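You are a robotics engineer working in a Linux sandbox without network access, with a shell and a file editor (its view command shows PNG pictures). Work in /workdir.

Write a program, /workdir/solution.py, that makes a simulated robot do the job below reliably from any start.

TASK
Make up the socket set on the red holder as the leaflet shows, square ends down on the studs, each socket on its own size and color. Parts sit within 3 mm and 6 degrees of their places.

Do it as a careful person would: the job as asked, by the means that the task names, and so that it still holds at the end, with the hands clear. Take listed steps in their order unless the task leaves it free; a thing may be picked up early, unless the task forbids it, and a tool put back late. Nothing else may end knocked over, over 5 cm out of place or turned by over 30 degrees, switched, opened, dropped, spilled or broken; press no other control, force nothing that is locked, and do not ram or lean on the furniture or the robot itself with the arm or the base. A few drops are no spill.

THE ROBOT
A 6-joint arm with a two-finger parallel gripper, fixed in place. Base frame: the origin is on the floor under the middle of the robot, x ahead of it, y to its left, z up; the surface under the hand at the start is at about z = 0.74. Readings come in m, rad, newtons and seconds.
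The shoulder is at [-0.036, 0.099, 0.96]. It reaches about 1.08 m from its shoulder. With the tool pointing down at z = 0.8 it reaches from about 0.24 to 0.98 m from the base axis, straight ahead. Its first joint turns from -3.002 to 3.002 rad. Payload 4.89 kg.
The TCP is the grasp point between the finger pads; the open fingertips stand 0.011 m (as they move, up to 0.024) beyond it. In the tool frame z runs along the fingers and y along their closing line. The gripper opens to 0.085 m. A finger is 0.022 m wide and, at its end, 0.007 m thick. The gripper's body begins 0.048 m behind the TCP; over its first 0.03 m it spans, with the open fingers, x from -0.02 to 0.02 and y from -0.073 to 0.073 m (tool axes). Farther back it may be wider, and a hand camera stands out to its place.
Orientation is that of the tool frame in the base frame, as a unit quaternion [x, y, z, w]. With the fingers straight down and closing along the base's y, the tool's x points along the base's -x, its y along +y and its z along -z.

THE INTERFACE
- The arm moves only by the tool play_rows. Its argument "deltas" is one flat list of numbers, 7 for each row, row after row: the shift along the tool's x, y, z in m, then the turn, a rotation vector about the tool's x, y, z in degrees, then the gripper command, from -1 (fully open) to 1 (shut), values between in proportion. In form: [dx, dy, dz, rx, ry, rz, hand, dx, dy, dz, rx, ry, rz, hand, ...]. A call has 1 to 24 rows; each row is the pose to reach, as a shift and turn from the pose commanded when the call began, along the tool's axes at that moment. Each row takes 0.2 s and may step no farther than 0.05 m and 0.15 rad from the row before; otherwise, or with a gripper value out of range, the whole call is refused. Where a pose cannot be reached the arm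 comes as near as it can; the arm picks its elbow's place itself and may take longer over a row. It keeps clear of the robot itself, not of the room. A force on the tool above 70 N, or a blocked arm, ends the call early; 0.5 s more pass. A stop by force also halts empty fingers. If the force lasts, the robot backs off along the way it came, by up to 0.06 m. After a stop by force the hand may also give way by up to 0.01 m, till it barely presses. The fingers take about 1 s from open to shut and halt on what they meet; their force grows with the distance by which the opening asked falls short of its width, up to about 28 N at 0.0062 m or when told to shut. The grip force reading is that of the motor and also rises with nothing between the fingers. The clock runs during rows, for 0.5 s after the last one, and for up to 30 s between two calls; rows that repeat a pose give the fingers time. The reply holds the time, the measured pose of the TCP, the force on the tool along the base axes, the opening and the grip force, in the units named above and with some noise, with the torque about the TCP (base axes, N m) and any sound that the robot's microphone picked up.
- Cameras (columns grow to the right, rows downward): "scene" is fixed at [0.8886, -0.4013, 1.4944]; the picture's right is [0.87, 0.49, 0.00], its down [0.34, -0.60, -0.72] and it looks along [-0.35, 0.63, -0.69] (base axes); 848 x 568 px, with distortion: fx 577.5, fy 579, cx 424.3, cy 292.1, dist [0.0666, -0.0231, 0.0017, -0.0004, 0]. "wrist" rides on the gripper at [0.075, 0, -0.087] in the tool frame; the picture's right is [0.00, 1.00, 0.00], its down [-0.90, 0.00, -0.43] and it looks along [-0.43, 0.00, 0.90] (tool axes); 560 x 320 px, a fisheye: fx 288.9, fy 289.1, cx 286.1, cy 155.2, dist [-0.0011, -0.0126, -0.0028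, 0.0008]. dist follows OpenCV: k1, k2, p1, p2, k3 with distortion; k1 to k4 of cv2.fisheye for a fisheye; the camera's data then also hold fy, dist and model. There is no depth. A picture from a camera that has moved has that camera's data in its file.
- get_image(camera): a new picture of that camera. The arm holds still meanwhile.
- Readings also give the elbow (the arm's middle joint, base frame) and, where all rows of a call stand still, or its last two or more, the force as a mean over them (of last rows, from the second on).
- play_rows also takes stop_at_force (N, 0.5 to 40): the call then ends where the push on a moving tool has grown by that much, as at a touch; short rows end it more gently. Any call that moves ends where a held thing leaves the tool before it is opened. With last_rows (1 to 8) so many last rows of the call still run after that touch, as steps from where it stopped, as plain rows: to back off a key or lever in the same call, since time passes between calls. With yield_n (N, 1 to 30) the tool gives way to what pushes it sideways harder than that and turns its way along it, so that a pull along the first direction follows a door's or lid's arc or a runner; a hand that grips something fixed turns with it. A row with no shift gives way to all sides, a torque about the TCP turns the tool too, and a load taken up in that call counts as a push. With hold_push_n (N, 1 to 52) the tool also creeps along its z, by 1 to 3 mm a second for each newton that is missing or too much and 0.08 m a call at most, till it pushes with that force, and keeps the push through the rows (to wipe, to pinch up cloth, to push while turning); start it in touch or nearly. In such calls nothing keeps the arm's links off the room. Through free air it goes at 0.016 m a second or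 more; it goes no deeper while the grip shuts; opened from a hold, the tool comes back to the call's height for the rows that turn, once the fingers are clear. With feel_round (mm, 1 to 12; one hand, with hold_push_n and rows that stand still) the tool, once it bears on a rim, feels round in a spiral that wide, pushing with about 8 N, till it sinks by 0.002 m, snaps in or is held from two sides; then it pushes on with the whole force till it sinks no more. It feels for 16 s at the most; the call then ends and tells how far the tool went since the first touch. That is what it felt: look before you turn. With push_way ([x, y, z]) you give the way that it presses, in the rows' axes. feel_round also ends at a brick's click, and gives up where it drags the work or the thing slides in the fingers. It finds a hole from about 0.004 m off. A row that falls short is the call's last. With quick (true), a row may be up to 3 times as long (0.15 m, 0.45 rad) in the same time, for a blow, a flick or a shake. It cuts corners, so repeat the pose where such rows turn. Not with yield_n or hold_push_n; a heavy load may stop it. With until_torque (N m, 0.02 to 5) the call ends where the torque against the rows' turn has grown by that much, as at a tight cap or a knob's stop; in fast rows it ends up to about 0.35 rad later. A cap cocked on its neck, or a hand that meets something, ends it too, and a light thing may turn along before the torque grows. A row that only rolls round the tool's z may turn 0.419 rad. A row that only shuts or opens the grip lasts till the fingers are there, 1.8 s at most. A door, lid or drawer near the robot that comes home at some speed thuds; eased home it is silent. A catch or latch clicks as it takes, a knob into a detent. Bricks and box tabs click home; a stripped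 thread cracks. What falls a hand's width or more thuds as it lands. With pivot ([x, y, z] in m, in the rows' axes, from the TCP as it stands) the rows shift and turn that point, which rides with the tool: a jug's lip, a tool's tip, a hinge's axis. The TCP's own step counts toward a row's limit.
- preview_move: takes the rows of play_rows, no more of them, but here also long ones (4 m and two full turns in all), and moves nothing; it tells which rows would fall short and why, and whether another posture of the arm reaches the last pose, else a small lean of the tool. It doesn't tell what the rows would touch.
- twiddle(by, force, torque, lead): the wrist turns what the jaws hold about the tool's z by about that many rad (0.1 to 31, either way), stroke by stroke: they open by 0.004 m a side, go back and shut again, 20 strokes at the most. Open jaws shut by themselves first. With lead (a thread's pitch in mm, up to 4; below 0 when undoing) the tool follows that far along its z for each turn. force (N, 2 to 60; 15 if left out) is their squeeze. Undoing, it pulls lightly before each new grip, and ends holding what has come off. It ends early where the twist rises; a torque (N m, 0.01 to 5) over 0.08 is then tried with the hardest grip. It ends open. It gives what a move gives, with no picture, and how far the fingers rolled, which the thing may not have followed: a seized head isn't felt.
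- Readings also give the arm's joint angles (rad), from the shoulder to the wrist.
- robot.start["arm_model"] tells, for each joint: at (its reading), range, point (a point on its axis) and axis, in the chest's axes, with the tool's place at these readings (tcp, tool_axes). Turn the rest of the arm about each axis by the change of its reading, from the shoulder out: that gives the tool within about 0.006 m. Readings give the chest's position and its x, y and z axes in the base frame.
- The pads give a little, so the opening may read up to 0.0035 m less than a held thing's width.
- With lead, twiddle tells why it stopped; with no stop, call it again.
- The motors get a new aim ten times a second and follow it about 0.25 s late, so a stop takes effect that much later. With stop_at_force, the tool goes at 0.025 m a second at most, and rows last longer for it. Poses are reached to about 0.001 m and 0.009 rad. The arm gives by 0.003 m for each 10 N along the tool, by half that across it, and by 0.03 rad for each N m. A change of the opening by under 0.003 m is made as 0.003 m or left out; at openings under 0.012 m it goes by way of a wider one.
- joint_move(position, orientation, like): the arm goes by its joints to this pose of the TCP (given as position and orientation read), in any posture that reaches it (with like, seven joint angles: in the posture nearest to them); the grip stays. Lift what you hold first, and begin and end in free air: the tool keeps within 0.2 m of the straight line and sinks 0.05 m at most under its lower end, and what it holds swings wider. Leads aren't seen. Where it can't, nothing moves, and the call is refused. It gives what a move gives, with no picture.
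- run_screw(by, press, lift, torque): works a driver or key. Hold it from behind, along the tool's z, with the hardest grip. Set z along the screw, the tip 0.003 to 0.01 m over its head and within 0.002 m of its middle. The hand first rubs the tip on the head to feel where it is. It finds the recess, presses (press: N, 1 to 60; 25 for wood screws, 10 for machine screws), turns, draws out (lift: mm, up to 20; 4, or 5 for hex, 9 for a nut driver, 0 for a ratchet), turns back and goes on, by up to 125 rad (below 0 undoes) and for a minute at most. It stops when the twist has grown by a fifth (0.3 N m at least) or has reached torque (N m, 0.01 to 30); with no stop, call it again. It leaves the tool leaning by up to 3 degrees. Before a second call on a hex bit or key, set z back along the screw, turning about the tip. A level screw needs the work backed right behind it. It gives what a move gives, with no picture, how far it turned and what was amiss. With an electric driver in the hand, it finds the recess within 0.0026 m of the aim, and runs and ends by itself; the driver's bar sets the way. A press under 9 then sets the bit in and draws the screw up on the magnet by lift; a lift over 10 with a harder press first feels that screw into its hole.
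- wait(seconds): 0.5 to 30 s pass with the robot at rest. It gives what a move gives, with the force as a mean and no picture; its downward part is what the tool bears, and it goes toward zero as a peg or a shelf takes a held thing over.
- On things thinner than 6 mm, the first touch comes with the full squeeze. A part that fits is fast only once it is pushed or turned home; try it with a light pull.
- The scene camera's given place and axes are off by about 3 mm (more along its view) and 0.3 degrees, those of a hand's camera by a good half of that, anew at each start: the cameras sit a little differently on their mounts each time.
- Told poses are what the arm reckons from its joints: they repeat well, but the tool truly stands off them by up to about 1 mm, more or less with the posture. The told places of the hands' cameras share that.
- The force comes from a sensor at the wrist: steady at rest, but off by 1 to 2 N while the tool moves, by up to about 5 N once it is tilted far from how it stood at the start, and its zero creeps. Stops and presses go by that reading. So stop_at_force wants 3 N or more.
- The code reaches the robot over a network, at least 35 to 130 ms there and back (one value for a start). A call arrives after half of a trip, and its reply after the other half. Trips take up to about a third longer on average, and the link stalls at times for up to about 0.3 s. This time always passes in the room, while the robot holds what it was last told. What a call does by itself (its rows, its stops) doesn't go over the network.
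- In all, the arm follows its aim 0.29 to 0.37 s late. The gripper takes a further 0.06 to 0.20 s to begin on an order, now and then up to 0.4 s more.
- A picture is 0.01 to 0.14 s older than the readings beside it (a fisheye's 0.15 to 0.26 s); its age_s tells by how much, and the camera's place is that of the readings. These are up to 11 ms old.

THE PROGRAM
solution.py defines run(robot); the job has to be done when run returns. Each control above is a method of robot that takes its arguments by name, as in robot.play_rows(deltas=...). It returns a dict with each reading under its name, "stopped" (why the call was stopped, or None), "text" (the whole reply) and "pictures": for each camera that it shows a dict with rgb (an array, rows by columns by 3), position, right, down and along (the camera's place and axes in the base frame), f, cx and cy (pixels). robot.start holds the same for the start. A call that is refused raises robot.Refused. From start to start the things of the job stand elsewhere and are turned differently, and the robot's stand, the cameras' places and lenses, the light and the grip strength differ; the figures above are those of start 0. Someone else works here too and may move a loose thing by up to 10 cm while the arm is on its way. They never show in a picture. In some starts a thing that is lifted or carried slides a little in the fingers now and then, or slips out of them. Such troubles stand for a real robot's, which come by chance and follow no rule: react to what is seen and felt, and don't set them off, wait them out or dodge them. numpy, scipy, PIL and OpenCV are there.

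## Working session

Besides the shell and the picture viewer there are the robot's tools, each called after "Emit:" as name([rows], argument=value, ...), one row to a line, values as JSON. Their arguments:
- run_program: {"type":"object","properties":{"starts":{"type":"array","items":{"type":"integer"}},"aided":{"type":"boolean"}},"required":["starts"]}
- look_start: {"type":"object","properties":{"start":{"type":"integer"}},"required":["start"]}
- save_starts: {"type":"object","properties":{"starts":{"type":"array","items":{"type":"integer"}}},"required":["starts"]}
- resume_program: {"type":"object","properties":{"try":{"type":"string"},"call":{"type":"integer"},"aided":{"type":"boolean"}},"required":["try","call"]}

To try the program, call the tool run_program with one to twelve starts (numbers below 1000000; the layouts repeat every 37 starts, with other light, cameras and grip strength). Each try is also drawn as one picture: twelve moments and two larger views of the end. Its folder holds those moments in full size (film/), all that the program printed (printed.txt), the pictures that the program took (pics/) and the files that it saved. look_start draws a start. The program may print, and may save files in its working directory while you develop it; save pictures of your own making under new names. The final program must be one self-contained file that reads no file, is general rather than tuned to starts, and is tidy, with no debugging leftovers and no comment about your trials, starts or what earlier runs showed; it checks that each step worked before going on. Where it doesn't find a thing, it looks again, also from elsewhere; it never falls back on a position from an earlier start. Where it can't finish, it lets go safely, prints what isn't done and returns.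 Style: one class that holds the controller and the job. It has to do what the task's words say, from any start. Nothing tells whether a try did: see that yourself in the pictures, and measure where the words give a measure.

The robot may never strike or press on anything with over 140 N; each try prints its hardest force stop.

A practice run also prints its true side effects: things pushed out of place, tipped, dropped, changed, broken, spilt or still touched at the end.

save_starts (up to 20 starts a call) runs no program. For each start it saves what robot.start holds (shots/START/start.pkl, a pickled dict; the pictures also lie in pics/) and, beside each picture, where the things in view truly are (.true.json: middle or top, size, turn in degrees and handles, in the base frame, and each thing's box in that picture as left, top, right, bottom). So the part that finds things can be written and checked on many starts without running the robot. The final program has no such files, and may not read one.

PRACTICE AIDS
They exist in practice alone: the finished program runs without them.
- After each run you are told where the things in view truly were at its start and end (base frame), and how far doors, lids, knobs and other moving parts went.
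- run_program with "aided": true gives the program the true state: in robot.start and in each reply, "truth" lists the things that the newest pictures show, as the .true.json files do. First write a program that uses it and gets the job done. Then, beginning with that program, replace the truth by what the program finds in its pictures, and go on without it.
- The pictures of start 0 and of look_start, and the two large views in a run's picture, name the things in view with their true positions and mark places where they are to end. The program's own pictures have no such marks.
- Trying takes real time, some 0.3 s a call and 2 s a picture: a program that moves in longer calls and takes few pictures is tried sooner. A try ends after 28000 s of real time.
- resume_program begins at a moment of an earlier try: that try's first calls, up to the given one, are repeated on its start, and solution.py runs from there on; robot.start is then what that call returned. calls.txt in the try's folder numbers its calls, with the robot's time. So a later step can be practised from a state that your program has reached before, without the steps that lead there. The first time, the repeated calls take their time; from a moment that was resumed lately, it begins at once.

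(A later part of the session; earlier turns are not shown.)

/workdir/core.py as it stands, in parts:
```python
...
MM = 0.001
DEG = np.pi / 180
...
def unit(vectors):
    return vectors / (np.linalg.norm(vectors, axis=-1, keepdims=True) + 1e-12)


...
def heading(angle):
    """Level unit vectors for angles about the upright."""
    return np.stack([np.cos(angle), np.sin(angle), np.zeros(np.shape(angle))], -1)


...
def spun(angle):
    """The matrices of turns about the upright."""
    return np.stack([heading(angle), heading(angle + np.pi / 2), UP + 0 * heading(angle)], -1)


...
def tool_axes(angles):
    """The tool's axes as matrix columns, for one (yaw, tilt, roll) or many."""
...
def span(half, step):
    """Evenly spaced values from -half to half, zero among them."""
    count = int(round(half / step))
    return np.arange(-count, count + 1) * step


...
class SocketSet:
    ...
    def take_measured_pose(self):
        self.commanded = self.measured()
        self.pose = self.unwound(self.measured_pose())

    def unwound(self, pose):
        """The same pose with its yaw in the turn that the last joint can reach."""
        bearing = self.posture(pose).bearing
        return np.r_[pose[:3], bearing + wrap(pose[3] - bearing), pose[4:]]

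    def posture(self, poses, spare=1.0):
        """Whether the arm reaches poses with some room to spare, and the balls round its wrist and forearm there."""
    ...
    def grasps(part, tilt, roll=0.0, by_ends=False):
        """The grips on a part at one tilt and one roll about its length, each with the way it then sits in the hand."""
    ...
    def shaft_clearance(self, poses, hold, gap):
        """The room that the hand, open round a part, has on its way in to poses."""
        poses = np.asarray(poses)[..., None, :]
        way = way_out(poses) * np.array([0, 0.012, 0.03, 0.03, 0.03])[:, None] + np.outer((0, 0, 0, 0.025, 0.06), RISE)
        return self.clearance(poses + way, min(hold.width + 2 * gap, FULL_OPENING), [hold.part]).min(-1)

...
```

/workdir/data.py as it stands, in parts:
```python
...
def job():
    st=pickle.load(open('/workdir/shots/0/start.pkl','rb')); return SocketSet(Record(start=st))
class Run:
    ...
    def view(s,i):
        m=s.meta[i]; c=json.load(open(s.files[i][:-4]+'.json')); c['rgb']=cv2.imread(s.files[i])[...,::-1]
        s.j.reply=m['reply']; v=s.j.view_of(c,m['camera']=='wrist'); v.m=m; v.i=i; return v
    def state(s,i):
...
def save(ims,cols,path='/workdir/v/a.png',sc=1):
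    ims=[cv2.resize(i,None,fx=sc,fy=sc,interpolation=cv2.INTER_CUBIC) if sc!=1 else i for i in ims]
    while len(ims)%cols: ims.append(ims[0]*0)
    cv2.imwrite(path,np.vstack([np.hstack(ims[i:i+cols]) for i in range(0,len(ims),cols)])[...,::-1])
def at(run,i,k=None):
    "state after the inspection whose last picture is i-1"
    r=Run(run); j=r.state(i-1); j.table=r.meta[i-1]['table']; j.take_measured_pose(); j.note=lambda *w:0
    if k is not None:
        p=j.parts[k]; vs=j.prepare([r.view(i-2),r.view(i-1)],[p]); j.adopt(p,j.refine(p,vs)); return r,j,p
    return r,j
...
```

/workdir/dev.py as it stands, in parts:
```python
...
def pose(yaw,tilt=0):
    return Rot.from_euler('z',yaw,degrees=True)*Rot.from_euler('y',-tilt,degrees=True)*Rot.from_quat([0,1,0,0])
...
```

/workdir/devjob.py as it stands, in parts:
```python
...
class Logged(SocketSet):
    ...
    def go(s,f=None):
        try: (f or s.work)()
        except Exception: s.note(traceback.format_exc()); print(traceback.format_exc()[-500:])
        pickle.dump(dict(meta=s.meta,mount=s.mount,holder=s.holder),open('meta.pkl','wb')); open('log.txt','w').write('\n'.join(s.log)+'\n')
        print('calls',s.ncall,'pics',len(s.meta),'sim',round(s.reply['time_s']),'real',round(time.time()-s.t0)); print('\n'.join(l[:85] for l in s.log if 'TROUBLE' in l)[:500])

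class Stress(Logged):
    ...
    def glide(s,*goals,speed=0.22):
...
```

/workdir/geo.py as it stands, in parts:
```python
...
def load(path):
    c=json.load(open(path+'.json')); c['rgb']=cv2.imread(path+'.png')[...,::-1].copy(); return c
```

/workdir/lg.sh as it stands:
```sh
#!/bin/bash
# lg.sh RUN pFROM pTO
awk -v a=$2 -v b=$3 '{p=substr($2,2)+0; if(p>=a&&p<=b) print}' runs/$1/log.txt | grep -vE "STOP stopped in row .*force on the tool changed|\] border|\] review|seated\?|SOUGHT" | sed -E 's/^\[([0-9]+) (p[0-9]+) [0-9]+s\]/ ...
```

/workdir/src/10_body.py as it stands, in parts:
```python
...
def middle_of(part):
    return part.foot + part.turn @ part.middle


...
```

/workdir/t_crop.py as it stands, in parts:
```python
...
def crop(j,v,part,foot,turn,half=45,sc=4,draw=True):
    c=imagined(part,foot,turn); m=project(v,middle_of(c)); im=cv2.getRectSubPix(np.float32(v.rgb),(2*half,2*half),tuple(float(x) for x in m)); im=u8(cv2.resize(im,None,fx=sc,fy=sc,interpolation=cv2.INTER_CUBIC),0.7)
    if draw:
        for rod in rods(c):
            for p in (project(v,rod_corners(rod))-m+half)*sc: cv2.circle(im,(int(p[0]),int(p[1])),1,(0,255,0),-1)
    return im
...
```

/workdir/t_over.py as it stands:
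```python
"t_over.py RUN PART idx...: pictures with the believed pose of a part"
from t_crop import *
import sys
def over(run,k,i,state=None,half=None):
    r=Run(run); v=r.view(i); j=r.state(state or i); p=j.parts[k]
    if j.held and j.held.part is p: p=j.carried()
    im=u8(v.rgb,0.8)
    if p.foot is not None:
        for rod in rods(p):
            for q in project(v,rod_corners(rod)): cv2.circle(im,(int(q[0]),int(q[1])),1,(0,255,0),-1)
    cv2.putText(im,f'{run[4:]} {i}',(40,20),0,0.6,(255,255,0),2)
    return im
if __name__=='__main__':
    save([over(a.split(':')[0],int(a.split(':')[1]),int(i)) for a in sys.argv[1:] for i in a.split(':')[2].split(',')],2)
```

```bash
cd /workdir; cat > solution.py <<'E'
import sys
sys.path.insert(0, '/workdir')
from devjob import *
def run(robot):
    Logged(robot).go()
E
python t_log.py 016; cat t_crop.py
```

```text
016_start10
   red deep:  |p12 DROP S(p14) c0.71 ->z10,az0.0[T90] |p53 put |p55 put |p57 OK
   orange deep:  |p60 DROP S(p62) c0.83 ->z48,az1.0[T0] |p68 OK
   yellow deep:  |p71 DROP S(p73) ->z51,az1.0[T0]
   green deep:  |p79 DROP ! put |p81 OK
   blue deep:  |p84 DROP S(p86) c0.84 ->z39,az1.0[T0] |p92 OK
   purple deep:  |p95 DROP S(p97) c0.78 ->z35,az0.6[T58] |p103 put |p105 OK
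   white deep:  |p108 DROP S(p110) c0.69 ->z18,az0.1[T90] |p149 put |p151 OK
   white short:  |p157 DROP S(p159) c0.78 ->z19,az1.0[T0] |p165 OK
   purple short:  |p168 DROP S(p170) c0.83 ->z17,az-0.0[T90] |p176 put |p178 OK
   blue short:  |p181 DROP S(p183) c0.76 ->z29,az1.0[T0] |p189 OK
   green short:  |p192 DROP S(p194) c0.82 ->z19,az1.0[T0] |p200 OK
   yellow short:  |p203 DROP S(p205) c0.77 ->z23,az0.0[T90] |p211 !noroom |p213 !noroom |p215 !noroom |p260 !noroom |p262 !noroom |p264 !noroom |p266 !noroom |p276 !noroom |p278 !noroom
   orange short:  |p217 DROP S(p219) c0.60 c0.56 c0.88 ->z29,az1.0[T0] |p241 put |p243 OK
   red short:  |p246 DROP S(p248) c0.80 ->z11,az0.0[T90] |p254 put |p256 put |p258 put |p268 put |p270 put |p272 put |p274 put |p280 put |p282 put
   adapter:  |p287 DROP S(p289) c0.66 c0.62 !there is no place to look from S(p330) c0.61 c0.60 c0.39 ->z33,az1.0[T0] |p373 OK
   extension:  |p376 DROP S(p378) c0.70 c0.75 ->z16,az0.0 |p398 !noroom |p400 !noroom |p402 !noroom |p404 !noroom |p406 !noroom |p408 !noroom |p410 !noroom |p412 !noroom |p414 !noroom S(p537) c0.70 c0.71 c0.80 ->z21,az-0.4
   ratchet:  |p417 !noroom S(p421) c0.62 c0.61 c0.59 c0.64 c0.61 c0.60 ->z28,az0.3 |p470 !met |p472 !met |p474 !met |p478 !shut19.4 S(p482) ->none S(p519) c0.73 ->z29,az1.0 |p525 DROP S(p527) c0.77 ->z17,az0.7 |p533 !gone |p559 put |p561 OK
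016_start7
   red deep:  |p12 DROP S(p14) c0.65 c0.66 ->z19,az0.1[T90] |p55 put |p57 put |p59 OK
   orange deep:  |p62 DROP S(p64) c0.71 ->z11,az0.1[T90] |p103 put |p105 put |p107 OK
   yellow deep:  |p110 DROP S(p112) c0.76 ->z12,az0.0[T90] |p118 put |p120 OK
   green deep:  |p123 DROP ! put |p125 !gone S(p127) c0.74 ->z13,az0.0[T90] |p133 put |p135 OK
   blue deep:  |p138 DROP S(p140) c0.75 ->z14,az0.1[T90] |p146 put |p148 put |p150 OK
   purple deep:  |p153 DROP S(p155) ->z51,az1.0[T0]
   white deep:  |p161 DROP S(p163) c0.69 ->z48,az1.0[T0] |p202 !slip S(p204) c0.71 ->z49,az1.0[T0] |p243 OK
   white short:  |p249 DROP S(p251) c0.80 ->z19,az1.0[T0] |p257 OK
   purple short:  |p260 DROP S(p262) ->z31,az1.0[T0]
   blue short:  |p268 DROP S(p270) c0.81 ->z19,az1.0[T0] |p276 OK
   green short:  |p279 DROP S(p281) c0.80 ->z28,az1.0[T0] |p287 OK
   yellow short:  |p290 DROP S(p292) c0.84 ->z22,az0.1[T90] |p298 !noroom |p300 !noroom |p302 put |p331 put |p333 OK
   orange short:  |p304 DROP S(p306) c0.84 ->z11,az0.0[T90] |p312 put |p314 OK
   red short:  |p317 DROP S(p319) c0.78 ->z22,az-0.1[T93] |p325 put |p327 put |p329 put |p336 OK
   adapter:  |p342 DROP S(p344) c0.61 c0.45 ->z12,az0.0[T90] |p385 put |p387 OK
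   extension:  |p390 DROP S(p392) c0.75 ->z57,az0.2 |p398 !shut0.0 |p400 !shut0.0 S(p402) c0.70 c0.73 ->z50,az-0.1 |p422 !met |p424 !slip S(p426) c0.61 c0.62 c0.58 c0.70 c0.82 ->z46,az0.2 |p452 !shut0.0 |p454 !shut0.0 |p456 !shut0.0 |p458 !shut0.0 |p460 !shut0.0
   ratchet:  |p463 DROP S(p465) c0.75 ->z18,az1.0 |p471 !noseat put |p474 !gone S(p476) c0.59 c0.59 c0.53 c0.54 c0.52 ->none S(p523) !the arm fell short of a pose !in recover the arm fell short of a pose !in recover the arm fell short of a pose !in recover the arm fell short of a pose !in recover the arm fell short of a pose S(p526) !the ar
016_start8
   red deep:  |p12 DROP S(p14) c0.83 ->z39,az1.0[T0] |p20 !slip S(p22) c0.68 ->z10,az0.0[T90] |p61 put |p63 OK
   orange deep:  |p66 DROP S(p68) c0.84 ->z39,az1.0[T0] |p74 OK
   yellow deep:  |p77 DROP S(p79) c0.83 ->z39,az1.0[T0] |p85 OK
   green deep:  |p88 DROP S(p90) c0.78 ->z47,az1.0[T0] |p96 OK
   blue deep:  |p99 DROP S(p101) c0.70 ->z14,az0.0[T90] |p140 put |p142 OK
   purple deep:  |p145 DROP S(p147) c0.68 ->z16,az0.0[T90] |p192 put |p194 put |p196 OK
   adapter:  S(p186) c0.75 ->z19,az1.0[T0] |p427 DROP S(p429) c0.70 c0.39 ->z32,az1.0[T0] |p470 OK
   white deep:  |p199 DROP S(p201) c0.65 ->z17,az0.1[T90] |p240 put |p242 OK
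   white short:  |p248 DROP S(p250) c0.76 ->z19,az1.0[T0] |p256 OK
   purple short:  |p259 DROP S(p261) c0.76 ->z27,az-0.0[T93] |p267 !noroom |p269 !noroom |p271 !noroom S(p371) c0.78 ->z27,az-0.0[T90] |p404 put |p406 put |p408 OK
   blue short:  |p273 DROP S(p275) c0.79 ->z16,az0.0[T90] |p281 put |p283 put |p285 put |p411 OK
   green short:  |p287 !slip S(p289) c0.72 c0.67 ->z19,az1.0[T0] |p330 DROP S(p332) c0.79 ->z15,az-0.1[T90] |p338 put |p340 OK
   yellow short:  |p343 !shut0.0 |p345 !gone S(p347) c0.81 ->z19,az1.0[T0] |p353 DROP S(p355) c0.85 ->z24,az0.8[T30] |p361 put |p414 OK
   orange short:  |p363 DROP S(p365) c0.73 ->z23,az0.0[T90] |p377 put !slip S(p379) c0.81 ->z13,az-0.1[T90] |p385 put |p387 OK
   red short:  |p390 DROP S(p392) c0.81 ->z22,az-0.0[T93] |p398 put |p400 put |p402 put |p417 put |p419 put |p421 OK
   extension:  |p473 DROP S(p475) c0.73 ->z10,az0.2 |p481 !shut22.8 S(p483) c0.68 c0.76 ->z49,az-0.1 |p503 !shut0.0 |p505 !shut0.0 |p507 !shut0.0 |p509 !shut0.0 |p511 !shut0.0 S(p513) c0.70 c0.71 c0.76 ->z47,az0.1 |p535 !shut0.0 |p537 !shut0.0 |p539 !shut0.0
   ratchet:  |p542 DROP S(p544) c0.69 c0.62 ->z28,az-0.4 |p585 put |p587 put |p589 put |p591 put |p593 put |p595 put |p597 put |p599 put |p601 put
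016_start9
   red deep:  |p12 DROP S(p14) c0.80 ->z39,az1.0[T0] |p20 OK
   orange deep:  |p23 DROP S(p25) c0.61 ->z20,az0.1[T90] |p64 !noroom S(p66) ->none[T90] S(p103) c0.63 ->z21,az0.1[T90] |p142 !noroom
   yellow deep:  |p144 DROP S(p146) c0.68 ->z7,az0.2[T90] |p185 put |p187 OK
   green deep:  |p190 DROP ! put |p192 OK
   blue deep:  |p195 DROP S(p197) c0.69 ->z37,az0.4[T71] |p236 put |p238 put |p240 OK
   purple deep:  |p243 DROP S(p245) c0.66 ->z16,az0.0[T90] |p284 put |p286 OK
   white deep:  |p289 DROP S(p291) c0.72 ->z18,az0.1[T90] |p336 put |p338 OK
   red short:  S(p330) c0.80 ->z19,az1.0[T0] |p417 DROP S(p419) c0.74 ->z6,az0.3[T90] |p425 put |p427 OK
   white short:  |p344 DROP S(p346) c0.88 ->z38,az0.4[T63] |p352 put |p354 OK
   purple short:  |p357 DROP S(p359) c0.85 ->z29,az-0.0[T88] |p365 put |p367 OK
   blue short:  |p370 DROP S(p372) c0.82 ->z38,az0.9[T15] |p378 OK
   green short:  |p381 DROP S(p383) c0.78 ->z19,az1.0[T0] |p389 OK
   yellow short:  |p392 DROP S(p394) c0.82 ->z19,az1.0[T0] |p400 OK
   orange short:  |p403 DROP S(p405) c0.75 ->z12,az-0.0[T90] |p411 put |p413 put |p415 put |p430 OK
   adapter:  |p436 DROP S(p438) c0.59 c0.43 ->none[T0] S(p479) !there is no place to look from S(p495) !there is no place to look from
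   extension:  |p511 DROP ! put |p513 OK
   ratchet:  |p517 DROP S(p519) c0.78 ->z18,az1.0 |p525 !met |p527 !met |p529 !noseat put |p532 OK S(p538) c0.76 ->z35,az-0.9 |p544 put |p546 put |p548 put |p550 put |p552 put
from data import *
import sys
def crop(j,v,part,foot,turn,half=45,sc=4,draw=True):
    c=imagined(part,foot,turn); m=project(v,middle_of(c)); im=cv2.getRectSubPix(np.float32(v.rgb),(2*half,2*half),tuple(float(x) for x in m)); im=u8(cv2.resize(im,None,fx=sc,fy=sc,interpolation=cv2.INTER_CUBIC),0.7)
    if draw:
        for rod in rods(c):
            for p in (project(v,rod_corners(rod))-m+half)*sc: cv2.circle(im,(int(p[0]),int(p[1])),1,(0,255,0),-1)
    return im
if __name__=='__main__':
    ims=[]
    for run,idx in (('014_start0',(112,113,114)),('014_start1',(100,101,102)),('014_start2',(90,91,92))):
        r=Run(run)
        for i in idx:
            j=r.state(i); v=r.view(i); p=j.parts[14]
            ims.append(crop(j,v,p,to_world(j.holder,p.seat),spun(j.holder[3])))
            likeness(p,to_world(j.holder,p.seat),spun(j.holder[3]),j.prepare([v],[p])); print(run,i,{k:round(float(x[0]),2) for k,x in likeness.terms.items()})
    save(ims,3)
def drawr(v,p,half=100,sc=2.7,at=(0.03,0,0.025)):
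    m=project(v,p.foot+p.turn@at); im=cv2.getRectSubPix(np.float32(v.rgb),(2*half,2*half),tuple(float(x) for x in m)); im=u8(cv2.resize(im,None,fx=sc,fy=sc,interpolation=cv2.INTER_CUBIC),0.8)
    pts=[(x,s*y,z) for x,y in HEAD for s in (1,-1) for z in HEAD_FACES]+[(LEVER[0]+LEVER[2]*np.cos(a),LEVER[2]*np.sin(a),LEVER[1]) for a in np.arange(8)*np.pi/4]+[(a*0.00635,b*0.00635,0) for a in (1,-1) for b in (1,-1)]
    pts+=[(x,s*r,HANDLE_HEIGHT) for a,b,r in HANDLE for x in np.linspace(a,b,5) for s in (1,-1)]
    for q,z in zip((project(v,p.foot+np.array(pts)@p.turn.T)-m+half)*sc,pts): cv2.circle(im,(int(q[0]),int(q[1])),2,(0,255,0) if z[2]>0.02 else (255,255,0),-1)
    return im
```

```bash
cd /workdir; ./lg.sh 016_start10 254 283 130 | grep -E "pick|PUT|true" | head -40; echo; ./lg.sh 016_start8 281 286 130 | grep -E "pick|PUT|true"; ./lg.sh 016_start8 398 422 130 | grep -E "pick|PUT|true"
```

```text
875 p256 true-mine [-0.2 -0.5 -0.4] tilt 90 yaw -4
875 p256 pick [0.544 0.508 0.766] [-217. 0. 3.] w 0.038 room 0.004041
881 p256 PUT [0.349 0.397 0.766] [-217. -0. 0.]
890 p258 true-mine [-0. -1.7 -0.5] tilt 90 yaw -12
890 p258 pick [0.348 0.395 0.768] [52. -0. 0.] w 0.0224 room 0.006233
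894 p258 PUT [0.347 0.393 0.767] [52. 1. 0.]
903 p260 true-mine [-0.4 -1.3 -0.4] tilt 90 yaw -23
903 p260 pick [0.346 0.394 0.768] [51. -0. 0.] w 0.0224 room 0.006151
907 p260 PUT [0.347 0.394 0.767] [51. 1. 0.]
916 p262 true-mine [-0.3 0.3 -1.4] tilt 90 yaw -27
922 p264 true-mine [-0.3 0.5 -1.4] tilt 90 yaw -24
928 p266 true-mine [-0.5 0.4 -1.4] tilt 90 yaw -28
934 p268 true-mine [-0.5 0.3 -1.5] tilt 90 yaw -21
940 p270 true-mine [-0.1 -1. -0.5] tilt 90 yaw -10
940 p270 pick [0.346 0.394 0.768] [52. -0. 0.] w 0.0224 room 0.006437
944 p270 PUT [0.346 0.393 0.767] [52. 3. 0.]
953 p272 true-mine [0.1 -0.9 -0.6] tilt 90 yaw -35
953 p272 pick [0.347 0.396 0.768] [52. -0. 0.] w 0.0224 room 0.006313
957 p272 PUT [0.347 0.394 0.767] [52. -0. -0.]
966 p274 true-mine [-0.8 -1.1 -0.5] tilt 90 yaw -15
966 p274 pick [0.346 0.394 0.768] [51. -0. 0.] w 0.0224 room 0.006323
970 p274 PUT [0.347 0.393 0.767] [51. 1. 0.]
979 p276 true-mine [0.2 -1.6 -0.7] tilt 90 yaw -22
979 p276 pick [0.346 0.395 0.768] [51. -0. 0.] w 0.0224 room 0.00649
983 p276 PUT [0.347 0.394 0.767] [51. 1. 0.]
992 p278 true-mine [-0.2 0.3 -1.3] tilt 90 yaw -19
998 p280 true-mine [-0.3 0.3 -1.4] tilt 90 yaw -21
1004 p282 true-mine [-0.2 -1. -0.8] tilt 90 yaw -11
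1004 p282 pick [0.346 0.394 0.768] [51. -0. 0.] w 0.0224 room 0.006696
1008 p282 PUT [0.346 0.393 0.767] [51. 2. 0.]

833 p283 true-mine [-1.8 -1.8 0.8] tilt 90 yaw -41
833 p283 pick [0.883 0.063 0.769] [35. -0. 0.] w 0.0296 room 0.008717
837 p283 PUT [0.848 0.097 0.77] [35. -5. -0.]
846 p285 true-mine [-1.5 -2. 1.1] tilt 90 yaw 9
846 p285 pick [0.849 0.091 0.769] [34. -0. 0.] w 0.0296 room 0.008349
850 p285 PUT [0.847 0.097 0.77] [34. -3. 0.]
1223 p400 true-mine [-1.2 -1.5 -0.2] tilt 93 yaw 29
1223 p400 pick [0.515 0.389 0.778] [21. -0. 0.] w 0.0224 room -0.00207
1227 p400 PUT [0.653 0.45 0.768] [11. 3. 0.]
1236 p402 true-mine [-0.7 -1.8 0.3] tilt 90 yaw 32
1236 p402 pick [0.653 0.45 0.767] [11. -0. 0.] w 0.0224 room 0.005903
1240 p402 PUT [0.653 0.45 0.768] [11. 2. 0.]
1249 p404 true-mine [-0.2 -1.6 0.4] tilt 90 yaw 34
1249 p404 pick [0.654 0.45 0.767] [10. -0. 0.] w 0.0224 room 0.005903
1253 p404 PUT [0.654 0.45 0.768] [10. -1. -0.]
1262 p406 true-mine [-0.9 -2.6 -1.] tilt 90 yaw 30
1262 p406 pick [0.501 0.222 0.783] [-6. -18. 3.] w 0.038 room 0.002146
1266 p406 PUT [0.759 0.053 0.773] [-6. -18. -0.]
1275 p408 true-mine [-1.4 -3. 0.1] tilt 90 yaw 39
1275 p408 pick [0.755 0.045 0.773] [84. 36. 0.] w 0.0332 room 0.01077
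1279 p408 PUT [0.766 0.068 0.769] [54. -58. -0.]
1288 p410 true-mine [-0.4 -1.4 -0.1] tilt 0 yaw 1
1288 p410 pick [0.756 0.053 0.78] [-47. 0. 0.] w 0.0332 room 0.01929
1295 p411 held true-mine [0.3 -1.2 0.3] tilt 0
1307 p413 true-mine [-0.8 -2. -0.1] tilt 0 yaw -31
1307 p413 pick [0.844 0.093 0.78] [-98. 0. 0.] w 0.0296 room 0.01913
1314 p414 held true-mine [0.6 -1.9 -0.5] tilt 0
1334 p416 true-mine [0.3 -1.2 -0.1] tilt 0 yaw 30
1334 p416 pick [0.418 0.497 0.78] [-232. 0. 0.] w 0.0252 room 0.01892
1341 p417 held true-mine [0.8 -1.5 -0.4] tilt 0
1358 p419 true-mine [-1.6 -1.1 -0.3] tilt 90 yaw -17
1358 p419 pick [0.654 0.449 0.768] [-173. 0. 0.] w 0.0224 room 0.006257
1362 p419 PUT [0.422 0.498 0.767] [-173. 4. 0.]
1372 p421 true-mine [0.2 -1.5 1.3] tilt 90 yaw -24
1372 p421 pick [0.428 0.498 0.769] [4. -42. 0.] w 0.0224 room 0.005723
1377 p421 PUT [0.4 0.496 0.773] [4. 44. -0.]
```

```bash
cd /workdir; python t_over.py 016_start9:1:62,63 016_start10:11:209,210 016_start8:8:265,266 016_start10:15:396,397
```

```text
(no output)
```

View /workdir/v/a.png

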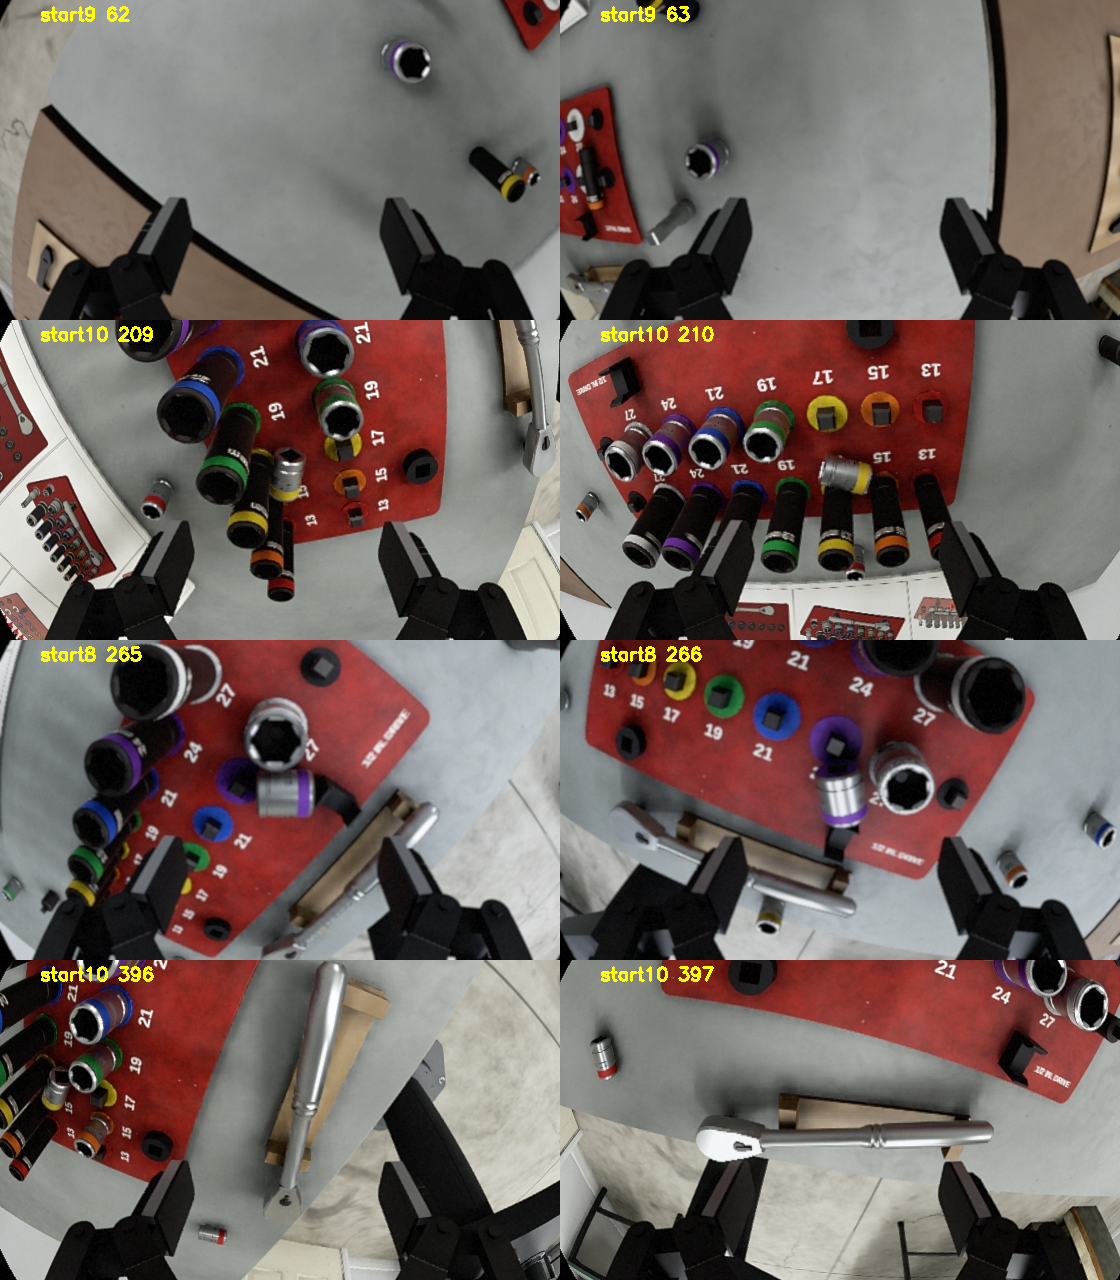

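```bash
cd /workdir; cat > t_room.py <<'E'
from data import *
import time
CASES=(('016_start9',64,1),('016_start10',211,11),('016_start8',267,8),('016_start7',298,11),('016_start8',400,13))
if __name__=='__main__':
  for run,i,k in CASES:
    r,j,p=at(run,i,k)
    loc=(middle_of(p)-j.holder[:3])@spun(j.holder[3])/MM
    print(run,p.name,loc,'axis',p.turn[:,2]@spun(j.holder[3]),round(p.score,2),'reach',np.linalg.norm(middle_of(p)[:2]-j.shoulder[:2]).round(2))
    for by_ends in (False,True):
      for gap in (0.005,0.002):
        best=[]
        for tilt in span(60,6)*DEG:
            for roll in span(30,15)*DEG:
                if by_ends and roll: continue
                gs=j.grasps(p,tilt,roll,by_ends); rooms=j.shaft_clearance([g.pose for g in gs],gs[0],gap)
                best+=[(round(x/MM,1),round(tilt/DEG),round(roll/DEG),n) for n,x in enumerate(rooms)]
        print('  ',by_ends,gap,[tuple(map(float,b)) for b in sorted(best)[::-1][:3]])
E
python t_room.py
```

```text
Traceback (most recent call last):
  File "/workdir/t_room.py", line 6, in <module>
    r,j,p=at(run,i,k)
          ~~^^^^^^^^^
  File "/workdir/data.py", line 40, in at
    p=j.parts[k]; vs=j.prepare([r.view(i-2),r.view(i-1)],[p]); j.adopt(p,j.refine(p,vs)); return r,j,p
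                                                                         ~~~~~~~~^^^^^^
  File "/workdir/core.py", line 1132, in refine
    on_table = heights_of(part)[0] < self.holder[2] + 0.001
               ~~~~~~~~~~^^^^^^
  File "/workdir/core.py", line 278, in heights_of
    heights = np.vstack([rod_corners(rod) for rod in rods(part)])[:, 2]
                                                     ~~~~^^^^^^
  File "/workdir/core.py", line 268, in rods
    solid = [(part.foot + axis * (low + high) / 2, axis, (high - low) / 2, radius)
              ~~~~~~~~~~^~~~~~~~~~~~~~~~~~~~~~~~~
TypeError: unsupported operand type(s) for +: 'NoneType' and 'float'
```

```bash
cd /workdir; sed -i "s/r,j,p=at(run,i,k)/r,j,p=at(run,i+2,k)/; s/400,13/398,13/" t_room.py; python t_room.py
```

```text
016_start9 orange deep socket [133.505  -7.662  15.577] axis [-0.072 -0.966  0.248] 0.63 reach 0.71
   False 0.005 [(-4.5, 36.0, 0.0, 0.0), (-4.5, -36.0, 0.0, 1.0), (-4.9, 42.0, 0.0, 0.0)]
   False 0.002 [(-3.7, 30.0, 0.0, 1.0), (-3.7, -30.0, 0.0, 0.0), (-3.9, 6.0, 0.0, 1.0)]
   True 0.005 [(-9.3, 0.0, 0.0, 1.0), (-9.3, 0.0, 0.0, 0.0), (-9.5, 42.0, 0.0, 1.0)]
   True 0.002 [(-8.5, 0.0, 0.0, 1.0), (-8.5, 0.0, 0.0, 0.0), (-9.8, 24.0, 0.0, 1.0)]
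016_start10 yellow short socket [-83.024  40.564  23.373] axis [-0.924  0.383  0.016] 0.87 reach 0.69
   False 0.005 [(-9.7, 30.0, -30.0, 0.0), (-9.7, -30.0, -30.0, 1.0), (-9.8, 24.0, -30.0, 0.0)]
   False 0.002 [(-9.1, 24.0, -30.0, 0.0), (-9.1, -24.0, -30.0, 1.0), (-9.2, 12.0, -30.0, 1.0)]
   True 0.005 [(-6.1, 48.0, 0.0, 1.0), (-7.3, 42.0, 0.0, 1.0), (-8.4, 36.0, 0.0, 1.0)]
   True 0.002 [(-6.0, 48.0, 0.0, 1.0), (-6.9, 42.0, 0.0, 1.0), (-7.7, 36.0, 0.0, 1.0)]
016_start8 purple short socket [ 72.717 -36.385  26.991] axis [ 0.534 -0.843 -0.065] 0.76 reach 0.59
   False 0.005 [(-3.5, 42.0, 15.0, 1.0), (-3.5, -42.0, 15.0, 0.0), (-3.5, -48.0, 15.0, 0.0)]
   False 0.002 [(-1.0, 42.0, 15.0, 1.0), (-1.0, -42.0, 15.0, 0.0), (-1.3, 36.0, 15.0, 1.0)]
   True 0.005 [(-6.3, -42.0, 0.0, 0.0), (-6.4, -48.0, 0.0, 0.0), (-6.6, 6.0, 0.0, 1.0)]
   True 0.002 [(-5.1, -18.0, 0.0, 0.0), (-5.1, -42.0, 0.0, 0.0), (-5.3, -24.0, 0.0, 0.0)]
016_start7 yellow short socket [-125.239   31.532   19.806] axis [-0.431  0.825  0.366] 0.85 reach 0.64
   False 0.005 [(-3.5, 18.0, -15.0, 0.0), (-3.5, 12.0, -15.0, 0.0), (-3.5, -12.0, -15.0, 1.0)]
   False 0.002 [(-3.3, 18.0, -15.0, 0.0), (-3.3, 12.0, -15.0, 0.0), (-3.3, -12.0, -15.0, 1.0)]
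   True 0.005 [(-9.8, 0.0, 0.0, 1.0), (-9.8, 0.0, 0.0, 0.0), (-9.9, 6.0, 0.0, 1.0)]
   True 0.002 [(-9.6, 6.0, 0.0, 1.0), (-9.6, 6.0, 0.0, 0.0), (-9.6, 0.0, 0.0, 1.0)]
016_start8 red short socket [-140.571   21.879   22.131] axis [ 0.377  0.925 -0.052] 0.78 reach 0.59
   False 0.005 [(-2.1, 6.0, -15.0, 0.0), (-2.1, 0.0, 0.0, 0.0), (-2.1, 0.0, -15.0, 0.0)]
   False 0.002 [(-0.2, 0.0, 0.0, 0.0), (-1.4, 6.0, 0.0, 0.0), (-1.8, 6.0, -15.0, 0.0)]
   True 0.005 [(-7.5, 0.0, 0.0, 1.0), (-7.5, 0.0, 0.0, 0.0), (-8.2, 30.0, 0.0, 1.0)]
   True 0.002 [(-7.4, 30.0, 0.0, 1.0), (-7.4, -30.0, 0.0, 0.0), (-7.7, 0.0, 0.0, 1.0)]
```

```bash
cd /workdir; cat > t_e.py <<'E'
from t_crop import *
ims=[]
for run,idx in (('016_start8',(479,480,481,482)),('016_start10',(555,556,557,558))):
    r=Run(run)
    for i in idx:
        v=r.view(i); m=r.meta[i]
        T=[t for t in m['truth'] or [] if 'extension' in t['name']]
        print(run,i,m['stage'],T[:1],m['parts'][15][0])
        j=r.state(482 if '8' in run else 559); p=j.parts[15]
        if p.foot is None: continue
        ims.append(crop(j,v,p,p.foot,p.turn,half=70,sc=2.2,draw=False))
save(ims,4)
E
python t_e.py | cut -c1-330
```

```text
016_start8 479 seek extension [] None
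016_start8 480 seek extension [] None
016_start8 481 extension [] [0.79  0.034 0.743]
016_start8 482 extension [] [0.79  0.034 0.743]
016_start10 555 seek extension [] None
016_start10 556 seek extension [] None
016_start10 557 seek extension [] None
016_start10 558 seek extension [] None
```

View /workdir/v/a.png

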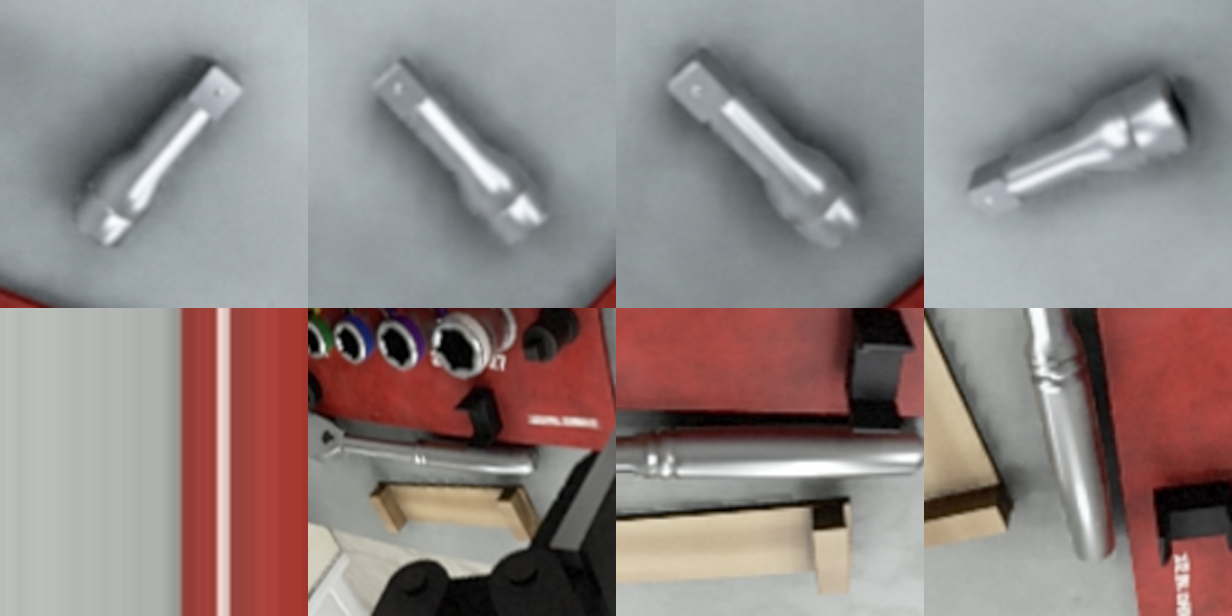

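```bash
cd /workdir; grep -h "grip ratchet" runs/01[456]*/log.txt | awk '{print $6}' | tr '\n' ' '; echo; grep -h "grip extension" runs/01[456]*/log.txt | awk '{print $6}' | tr '\n' ' '; echo; ./lg.sh 016_start7 522 527 200 | head -12; python - <<'E'
from data import *
r=Run('016_start7')
for i in range(521,len(r.meta)):
    j=r.state(i); j.take_measured_pose(); a=j.posture(j.pose); print(i,j.pose[:3],j.pose[3:]/DEG,a.reached,a.stretch,a.bearing/DEG)
    if i>527: break
E
grep -n "" runs/016_start7/calls.txt | tail -42 | head -14 | cut -c1-200
```

```text
0.016 0.0164 0.0164 0.0161 0.0159 0.016 0.016 0.0194 0.016 0.0163 0.0152 0.016 0.0143 0.016 0.016 0.0164 0.0164 0.016 0.0164 0.0164 0.0164 0.0164 0.0164 0.016 0.0166 0.016 0.0141 0.0141 0.0141 0.0141 0.0141 
0.0152 0.0148 0.0148 0.014 0.0151 0 0 0.014 0.0141 0.014 0.0152 0.0139 0 0 0.0751 0 0 0 0 0 0.0152 0.0228 0 0 0 0 0 0 0 0 0.0147 0.0141 
1671 p523 checked 0.5247 [0.055 0.602 0.754] [-0.717 0.644 -0.267]
1671 p523 SEEK ratchet [0.246 0.262 0.765]
1678 p526 TROUBLE the arm fell short of a pose
1680 p526 TROUBLE in recover the arm fell short of a pose
1682 p526 TROUBLE in recover the arm fell short of a pose
1684 p526 TROUBLE in recover the arm fell short of a pose
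1686 p526 TROUBLE in recover the arm fell short of a pose
1686 p526 SEEK ratchet [0.246 0.262 0.765]
521 [0.073 0.603 0.867] [25.783 12.317 -0.228] True 0.4857371845960717 80.04562357628997
522 [0.122 0.581 0.867] [105.905  12.168  -0.308] True 0.4400176173361667 67.54476931222466
523 [0.286 0.269 0.917] [188.604  -0.106   0.123] True 0.2995717934315123 27.578246469552067
524 [0.259 0.223 0.916] [108.805   0.253   0.04 ] True 0.2591261274733511 21.414814688489177
525 [0.208 0.248 0.916] [20.867  0.38   0.163] True 0.2506027146243912 31.46452740054374
526 [0.278 0.238 0.917] [143.021  -0.181   0.181] True 0.2780450643450329 23.184442031982236
527 [0.216 0.223 0.935] [52.874 -0.102 -0.205] True 0.2570393952487843 25.815461326351766
528 [0.464 0.329 0.914] [20.019 19.79   0.134] True 0.3607298301403101 25.02476814912333
1666:1666 4451.2 s get_image
1667:1667 4465.1 s play_rows
1668:1668 4467.5 s play_rows
1669:1669 4467.5 s get_image
1670:1670 4471.4 s play_rows
1671:1671 4471.4 s get_image
1672:1672 4485.3 s play_rows
1673:1673 4485.4 s get_image
1674:1674 4489.2 s play_rows
1675:1675 4489.2 s get_image
1676:1676 4493.5 s play_rows
1677:1677 4493.5 s get_image
1678:1678 4494.7 s play_rows
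1679:1679 4495.9 s play_rows
```

```bash
cd /workdir; sed -n 1678,1700p runs/016_start7/calls.txt | cut -c1-100 | tr '\n' ';'; echo; ./lg.sh 016_start7 526 531 160 | head -30; python - <<'E'
from data import *
r=Run('016_start7')
for i in range(523,529):
    m=r.meta[i]['reply']; print(i,np.array(m['elbow']))
print(r.j.shoulder)
E
```

```text
1678 4494.7 s play_rows;1679 4495.9 s play_rows;1680 4496.8 s play_rows;1681 4498.0 s play_rows;1682 4498.9 s play_rows;1683 4500.1 s play_rows;1684 4501.0 s play_rows;1685 4502.2 s play_rows;1686 4503.1 s play_rows;1687 4508.1 s play_rows;1688 4508.2 s get_image;1689 4512.4 s play_rows;1690 4512.4 s get_image;1691 4514.9 s play_rows;1692 4516.0 s play_rows;1693 4517.0 s play_rows;1694 4518.1 s play_rows;1695 4519.1 s play_rows;1696 4520.2 s play_rows;1697 4521.2 s play_rows;1698 4522.3 s play_rows;1699 4523.2 s play_rows;1700 4526.1 s play_rows;
1678 p526 TROUBLE the arm fell short of a pose
1680 p526 TROUBLE in recover the arm fell short of a pose
1682 p526 TROUBLE in recover the arm fell short of a pose
1684 p526 TROUBLE in recover the arm fell short of a pose
1686 p526 TROUBLE in recover the arm fell short of a pose
1686 p526 SEEK ratchet [0.246 0.262 0.765]
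1691 p528 TROUBLE the arm fell short of a pose
1693 p528 TROUBLE in recover the arm fell short of a pose
1695 p528 TROUBLE in recover the arm fell short of a pose
1697 p528 TROUBLE in recover the arm fell short of a pose
1699 p528 TROUBLE in recover the arm fell short of a pose
523 [-0.035 -0.042  1.372]
524 [-0.108 -0.058  1.346]
525 [-0.108 -0.095  1.339]
526 [-0.073 -0.049  1.361]
527 [-0.149 -0.093  1.318]
528 [0.101 0.027 1.382]
[0.06 0.   0.96]
```

```bash
cd /workdir; cat > solution.py <<'E'
import sys
sys.path.insert(0, '/workdir')
from devjob import *
def run(robot):
    s=Logged(robot)
    def f():
        out=[]
        b=55*DEG
        s.glide(s.unwound(np.r_[s.shoulder[:2]+heading(b)[:2]*0.5,1.0,b,0,0]))
        position,axes=s.commanded
        for z in (0.80,0.92,1.04):
          for tilt in (0,30,-30):
            for dy in range(-150,151,50):
                poses=[np.r_[s.shoulder[:2]+heading(b)[:2]*0.55,z,s.pose[3]+dy*DEG,tilt*DEG,0]]
                poses+=[np.r_[s.shoulder[:2]+heading(b)[:2]*r,z,s.pose[3]+dy*DEG,tilt*DEG,0] for r in np.arange(0.5,0.15,-0.02)]
                d=[]
                for pose in poses:
                    d+=[*(pose[:3]-position)@axes,*Rotation.from_matrix(axes.T@tool_axes(pose[3:])).as_rotvec(degrees=True),-1]
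                try: r=robot.preview_move(deltas=[float(x) for x in d]); t=r['text']
                except robot.Refused as e: t='REF '+str(e)
                out.append((z,tilt,dy,np.array(poses),t))
        pickle.dump((s.shoulder,out),open('prev.pkl','wb'))
    s.go(f)
E
```

```text
(no output)
```

Emit:
run_program(starts=[7])

```text
start 7: the program ran to its end; ended at 6 s after 64 calls; force stops 0; side effects: none; picture: runs/018_start7/film.png
truly, at the start (base frame, m): socket holder middle [0.625, 0.268, 0.759], turned -51.0 degrees; red banded socket middle [0.148, 0.435, 0.759], turned -40.0 degrees; red banded deep socket middle [0.785, 0.054, 0.779], turned 35.0 degrees; orange banded socket middle [0.889, 0.199, 0.759], turned -44.0 degrees; orange banded deep socket middle [0.847, 0.151, 0.779], turned 149.0 degrees; yellow banded socket middle [0.52, 0.52, 0.759], turned 66.0 degrees; yellow banded deep socket middle [0.855, 0.004, 0.779], turned 96.0 degrees; green banded socket middle [0.307, 0.396, 0.759], turned -32.0 degrees; green banded deep socket middle [0.402, 0.528, 0.779], turned -11.0 degrees; blue banded socket middle [0.7, -0.036, 0.759], turned -50.0 degrees; blue banded deep socket middle [0.323, 0.598, 0.779], turned 56.0 degrees; purple banded socket middle [0.971, 0.103, 0.759], turned -18.0 degrees; purple banded deep socket middle [0.464, 0.489, 0.779], turned 101.0 degrees; white banded socket middle [0.733, 0.025, 0.759], turned -4.0 degrees; white banded deep socket middle [0.37, 0.456, 0.779], turned 44.0 degrees; square drive adapter middle [0.276, 0.527, 0.759], turned -156.0 degrees
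truly, at the end (base frame, m): socket holder middle [0.625, 0.268, 0.759], turned -51.0 degrees; red banded socket middle [0.148, 0.435, 0.759], turned -40.0 degrees; red banded deep socket middle [0.785, 0.054, 0.779], turned 35.0 degrees; orange banded socket middle [0.889, 0.199, 0.759], turned -44.0 degrees; orange banded deep socket middle [0.847, 0.151, 0.779], turned 149.0 degrees; yellow banded socket middle [0.52, 0.52, 0.759], turned 66.0 degrees; yellow banded deep socket middle [0.855, 0.004, 0.779], turned 96.0 degrees; green banded socket middle [0.307, 0.396, 0.759], turned -32.0 degrees; green banded deep socket middle [0.402, 0.528, 0.779], turned -11.0 degrees; blue banded socket middle [0.7, -0.036, 0.759], turned -50.0 degrees; blue banded deep socket middle [0.323, 0.598, 0.779], turned 56.0 degrees; purple banded socket middle [0.971, 0.103, 0.759], turned -18.0 degrees; purple banded deep socket middle [0.464, 0.489, 0.779], turned 101.0 degrees; white banded socket middle [0.733, 0.025, 0.759], turned -4.0 degrees; white banded deep socket middle [0.37, 0.456, 0.779], turned 44.0 degrees; square drive adapter middle [0.276, 0.527, 0.759], turned -156.0 degrees
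calls 1 pics 0 sim 3 real 11
```

```bash
cd /workdir; python - <<'E'
from data import *
sh,out=pickle.load(open('runs/018_start7/prev.pkl','rb'))
print(out[3][4][:900]); print(out[10][4][:900]); print(out[0][4][:900])
E
```

```text
would fall short: row 14, 15, 16, 17, 18, 19 (row 14: the arm would meet the robot's body; short by 0.004 m and 0.0 rad; no clear posture reaches the last pose from here; it does with the tool turned by [-0.262, -0.052, 0.0] rad about the base axes)
would fall short: row 8, 9, 10, 11, 12, 13, 14, 15, 16, 17, 18, 19 (row 8: the arm would meet the robot's body; short by 0.016 m and 0.0 rad; no clear posture reaches the last pose from here)
would fall short: row 14, 15, 16, 17, 18, 19 (row 14: the arm would meet the robot's body; short by 0.004 m and 0.0 rad; no clear posture reaches the last pose from here; it does with the tool turned by [-0.332, 0.401, 0.0] rad about the base axes)
```

```bash
cd /workdir; python - <<'E'
from data import *
import re
sh,out=pickle.load(open('runs/018_start7/prev.pkl','rb'))
j=job(); j.shoulder=sh
for z,tilt,dy,poses,t in out:
    m=re.search(r'\(row (\d+): ([^;]*)',t)
    a=j.posture(poses); b=j.posture(poses,0); rr=np.linalg.norm(poses[:,:2]-sh[:2],axis=1)
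    mine=rr[a.reached].min() if a.reached.any() else 0
    if m:
        k=int(m[1])-1
        if b.reached[k]: print(z,tilt,dy,'fail r',rr[k].round(2),'stretch',a.stretch[k].round(3),'mine',round(mine,2),m[2][:40],'wrist z',a.balls[k,1,2].round(2))
print(job().robot.start.keys()); print(job().robot.start['text'][:600])
E
```

```text
0.92 30 -150 fail r 0.2 stretch 0.28 mine 0.16 the arm would meet the robot's body wrist z 1.13
0.92 30 -100 fail r 0.26 stretch 0.248 mine 0.28 the arm would meet the robot's body wrist z 1.13
0.92 30 100 fail r 0.2 stretch 0.251 mine 0.2 the arm would meet the robot's body wrist z 1.13
0.92 -30 -100 fail r 0.24 stretch 0.242 mine 0.26 the arm would meet the robot's body wrist z 1.13
0.92 -30 50 fail r 0.22 stretch 0.272 mine 0.2 the arm would meet the robot's body wrist z 1.13
0.92 -30 100 fail r 0.3 stretch 0.233 mine 0.34 the arm would meet the robot's body wrist z 1.13
1.04 30 -150 fail r 0.24 stretch 0.402 mine 0.16 the arm would meet the robot's body wrist z 1.25
1.04 30 -100 fail r 0.32 stretch 0.379 mine 0.2 the arm would meet the robot's body wrist z 1.25
1.04 30 -50 fail r 0.4 stretch 0.33 mine 0.32 the arm would meet the robot's body wrist z 1.25
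1.04 -30 50 fail r 0.28 stretch 0.405 mine 0.16 the arm would meet the robot's body wrist z 1.25
1.04 -30 100 fail r 0.36 stretch 0.363 mine 0.26 the arm would meet the robot's body wrist z 1.25
1.04 -30 150 fail r 0.42 stretch 0.316 mine 0.46 the arm would meet the robot's body wrist z 1.25
dict_keys(['stopped', 'text', 'time_s', 'position', 'orientation', 'contact_force', 'wrist_torque', 'gripper_width', 'grip_force', 'joint angles', 'elbow', 'chest position', 'chest axes', 'pictures', 'arm_model'])
time_s: 0.0
position: [0.3903, 0.5068, 0.9867]
orientation: [0.0, 1.0, 0.0, 0.0]
contact_force: [0.0, 0.0, 0.0]
wrist_torque: [0.0, 0.0, 0.0]
gripper_width: 0.0852
grip_force: 0.0
joint angles: [0.77, 0.295, 0.0, 1.637, 1.93, 1.571, 0.77]
elbow: [0.1442, 0.0911, 1.3668]
chest position: [0.0002, -0.0, 0.96]
chest axes: [[1.0, 0.0002, 0.0], [-0.0002, 1.0, 0.0], [0.0, 0.0, 1.0]]
```

```bash
cd /workdir; python - <<'E'
from data import *
import re
sh,out=pickle.load(open('runs/018_start7/prev.pkl','rb'))
j=job(); j.shoulder=sh
rows=[]
for z,tilt,dy,poses,t in out:
    m=re.search(r'\(row (\d+): ([^;]*)',t)
    a=j.posture(poses)
    first=a.balls[:,8,:3]; elbow=first+unit(a.balls[:,9,:3]-first)*0.392
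    lean=np.degrees(np.arcsin(((elbow-sh)*heading(a.bearing)).sum(-1)/0.425))
    if m and 'body' in m[2]:
        k=int(m[1])-1; rows.append((round(lean[k-1]),round(lean[k]),z,tilt,dy,round(a.stretch[k],3)))
    else: rows.append((round(lean.min()),None,z,tilt,dy,m and m[2][:20]))
for r in sorted(rows,key=lambda r:r[0])[::-1][:40]: print(tuple(map(lambda x: float(x) if isinstance(x,np.floating) else x,r)),end='; ')
E
```

```text
(22, 23, 0.8, -30, 150, 0.138); (21, 21, 0.8, 30, 0, 0.132); (19, 19, 0.8, 30, -50, 0.131); (11, 8, 0.8, -30, -150, 0.131); (9, 8, 0.8, -30, 100, 0.137); (3, 0, 0.8, 30, -100, 0.145); (1, -4, 0.8, 30, 50, 0.137); (-3, -6, 0.8, -30, 50, 0.163); (-5, -8, 0.8, 30, -150, 0.167); (-7, -10, 0.8, -30, -50, 0.182); (-7, -11, 0.8, 0, 100, 0.148); (-7, -11, 0.8, 0, 50, 0.148); (-7, -11, 0.8, 0, 0, 0.148); (-7, -11, 0.8, 0, -50, 0.148); (-7, -11, 0.8, 0, -100, 0.148); (-7, -11, 0.8, 0, -150, 0.148); (-8, None, 0.8, -30, 0, None); (-11, None, 0.8, 30, 150, 'joint 6 at its end ('); (-11, -15, 0.8, 30, 100, 0.158); (-14, -18, 0.92, -30, 100, 0.233); (-14, -20, 0.8, -30, -100, 0.136); (-15, -18, 1.04, -30, 50, 0.405); (-16, -19, 1.04, -30, 100, 0.363); (-16, -20, 1.04, 30, -100, 0.379); (-17, -20, 1.04, 30, -50, 0.33); (-17, -21, 0.92, -30, 50, 0.272); (-17, -22, 0.92, 30, -50, 0.184); (-17, -21, 0.92, 30, -100, 0.248); (-18, -22, 1.04, -30, 150, 0.316); (-18, -21, 1.04, 30, -150, 0.402); (-18, -23, 0.92, -30, 150, 0.167); (-18, -22, 0.92, 30, -150, 0.28); (-28, None, 0.92, -30, 0, None); (-30, None, 0.92, 30, 150, 'joint 6 at its end ('); (-31, -36, 0.92, -30, -100, 0.242); (-31, -35, 0.92, 30, 100, 0.251); (-33, None, 1.04, -30, 0, None); (-34, None, 0.92, -30, -50, None); (-34, -44, 0.92, 30, 0, 0.142); (-35, None, 1.04, 30, 150, 'joint 6 at its end ('); 
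```

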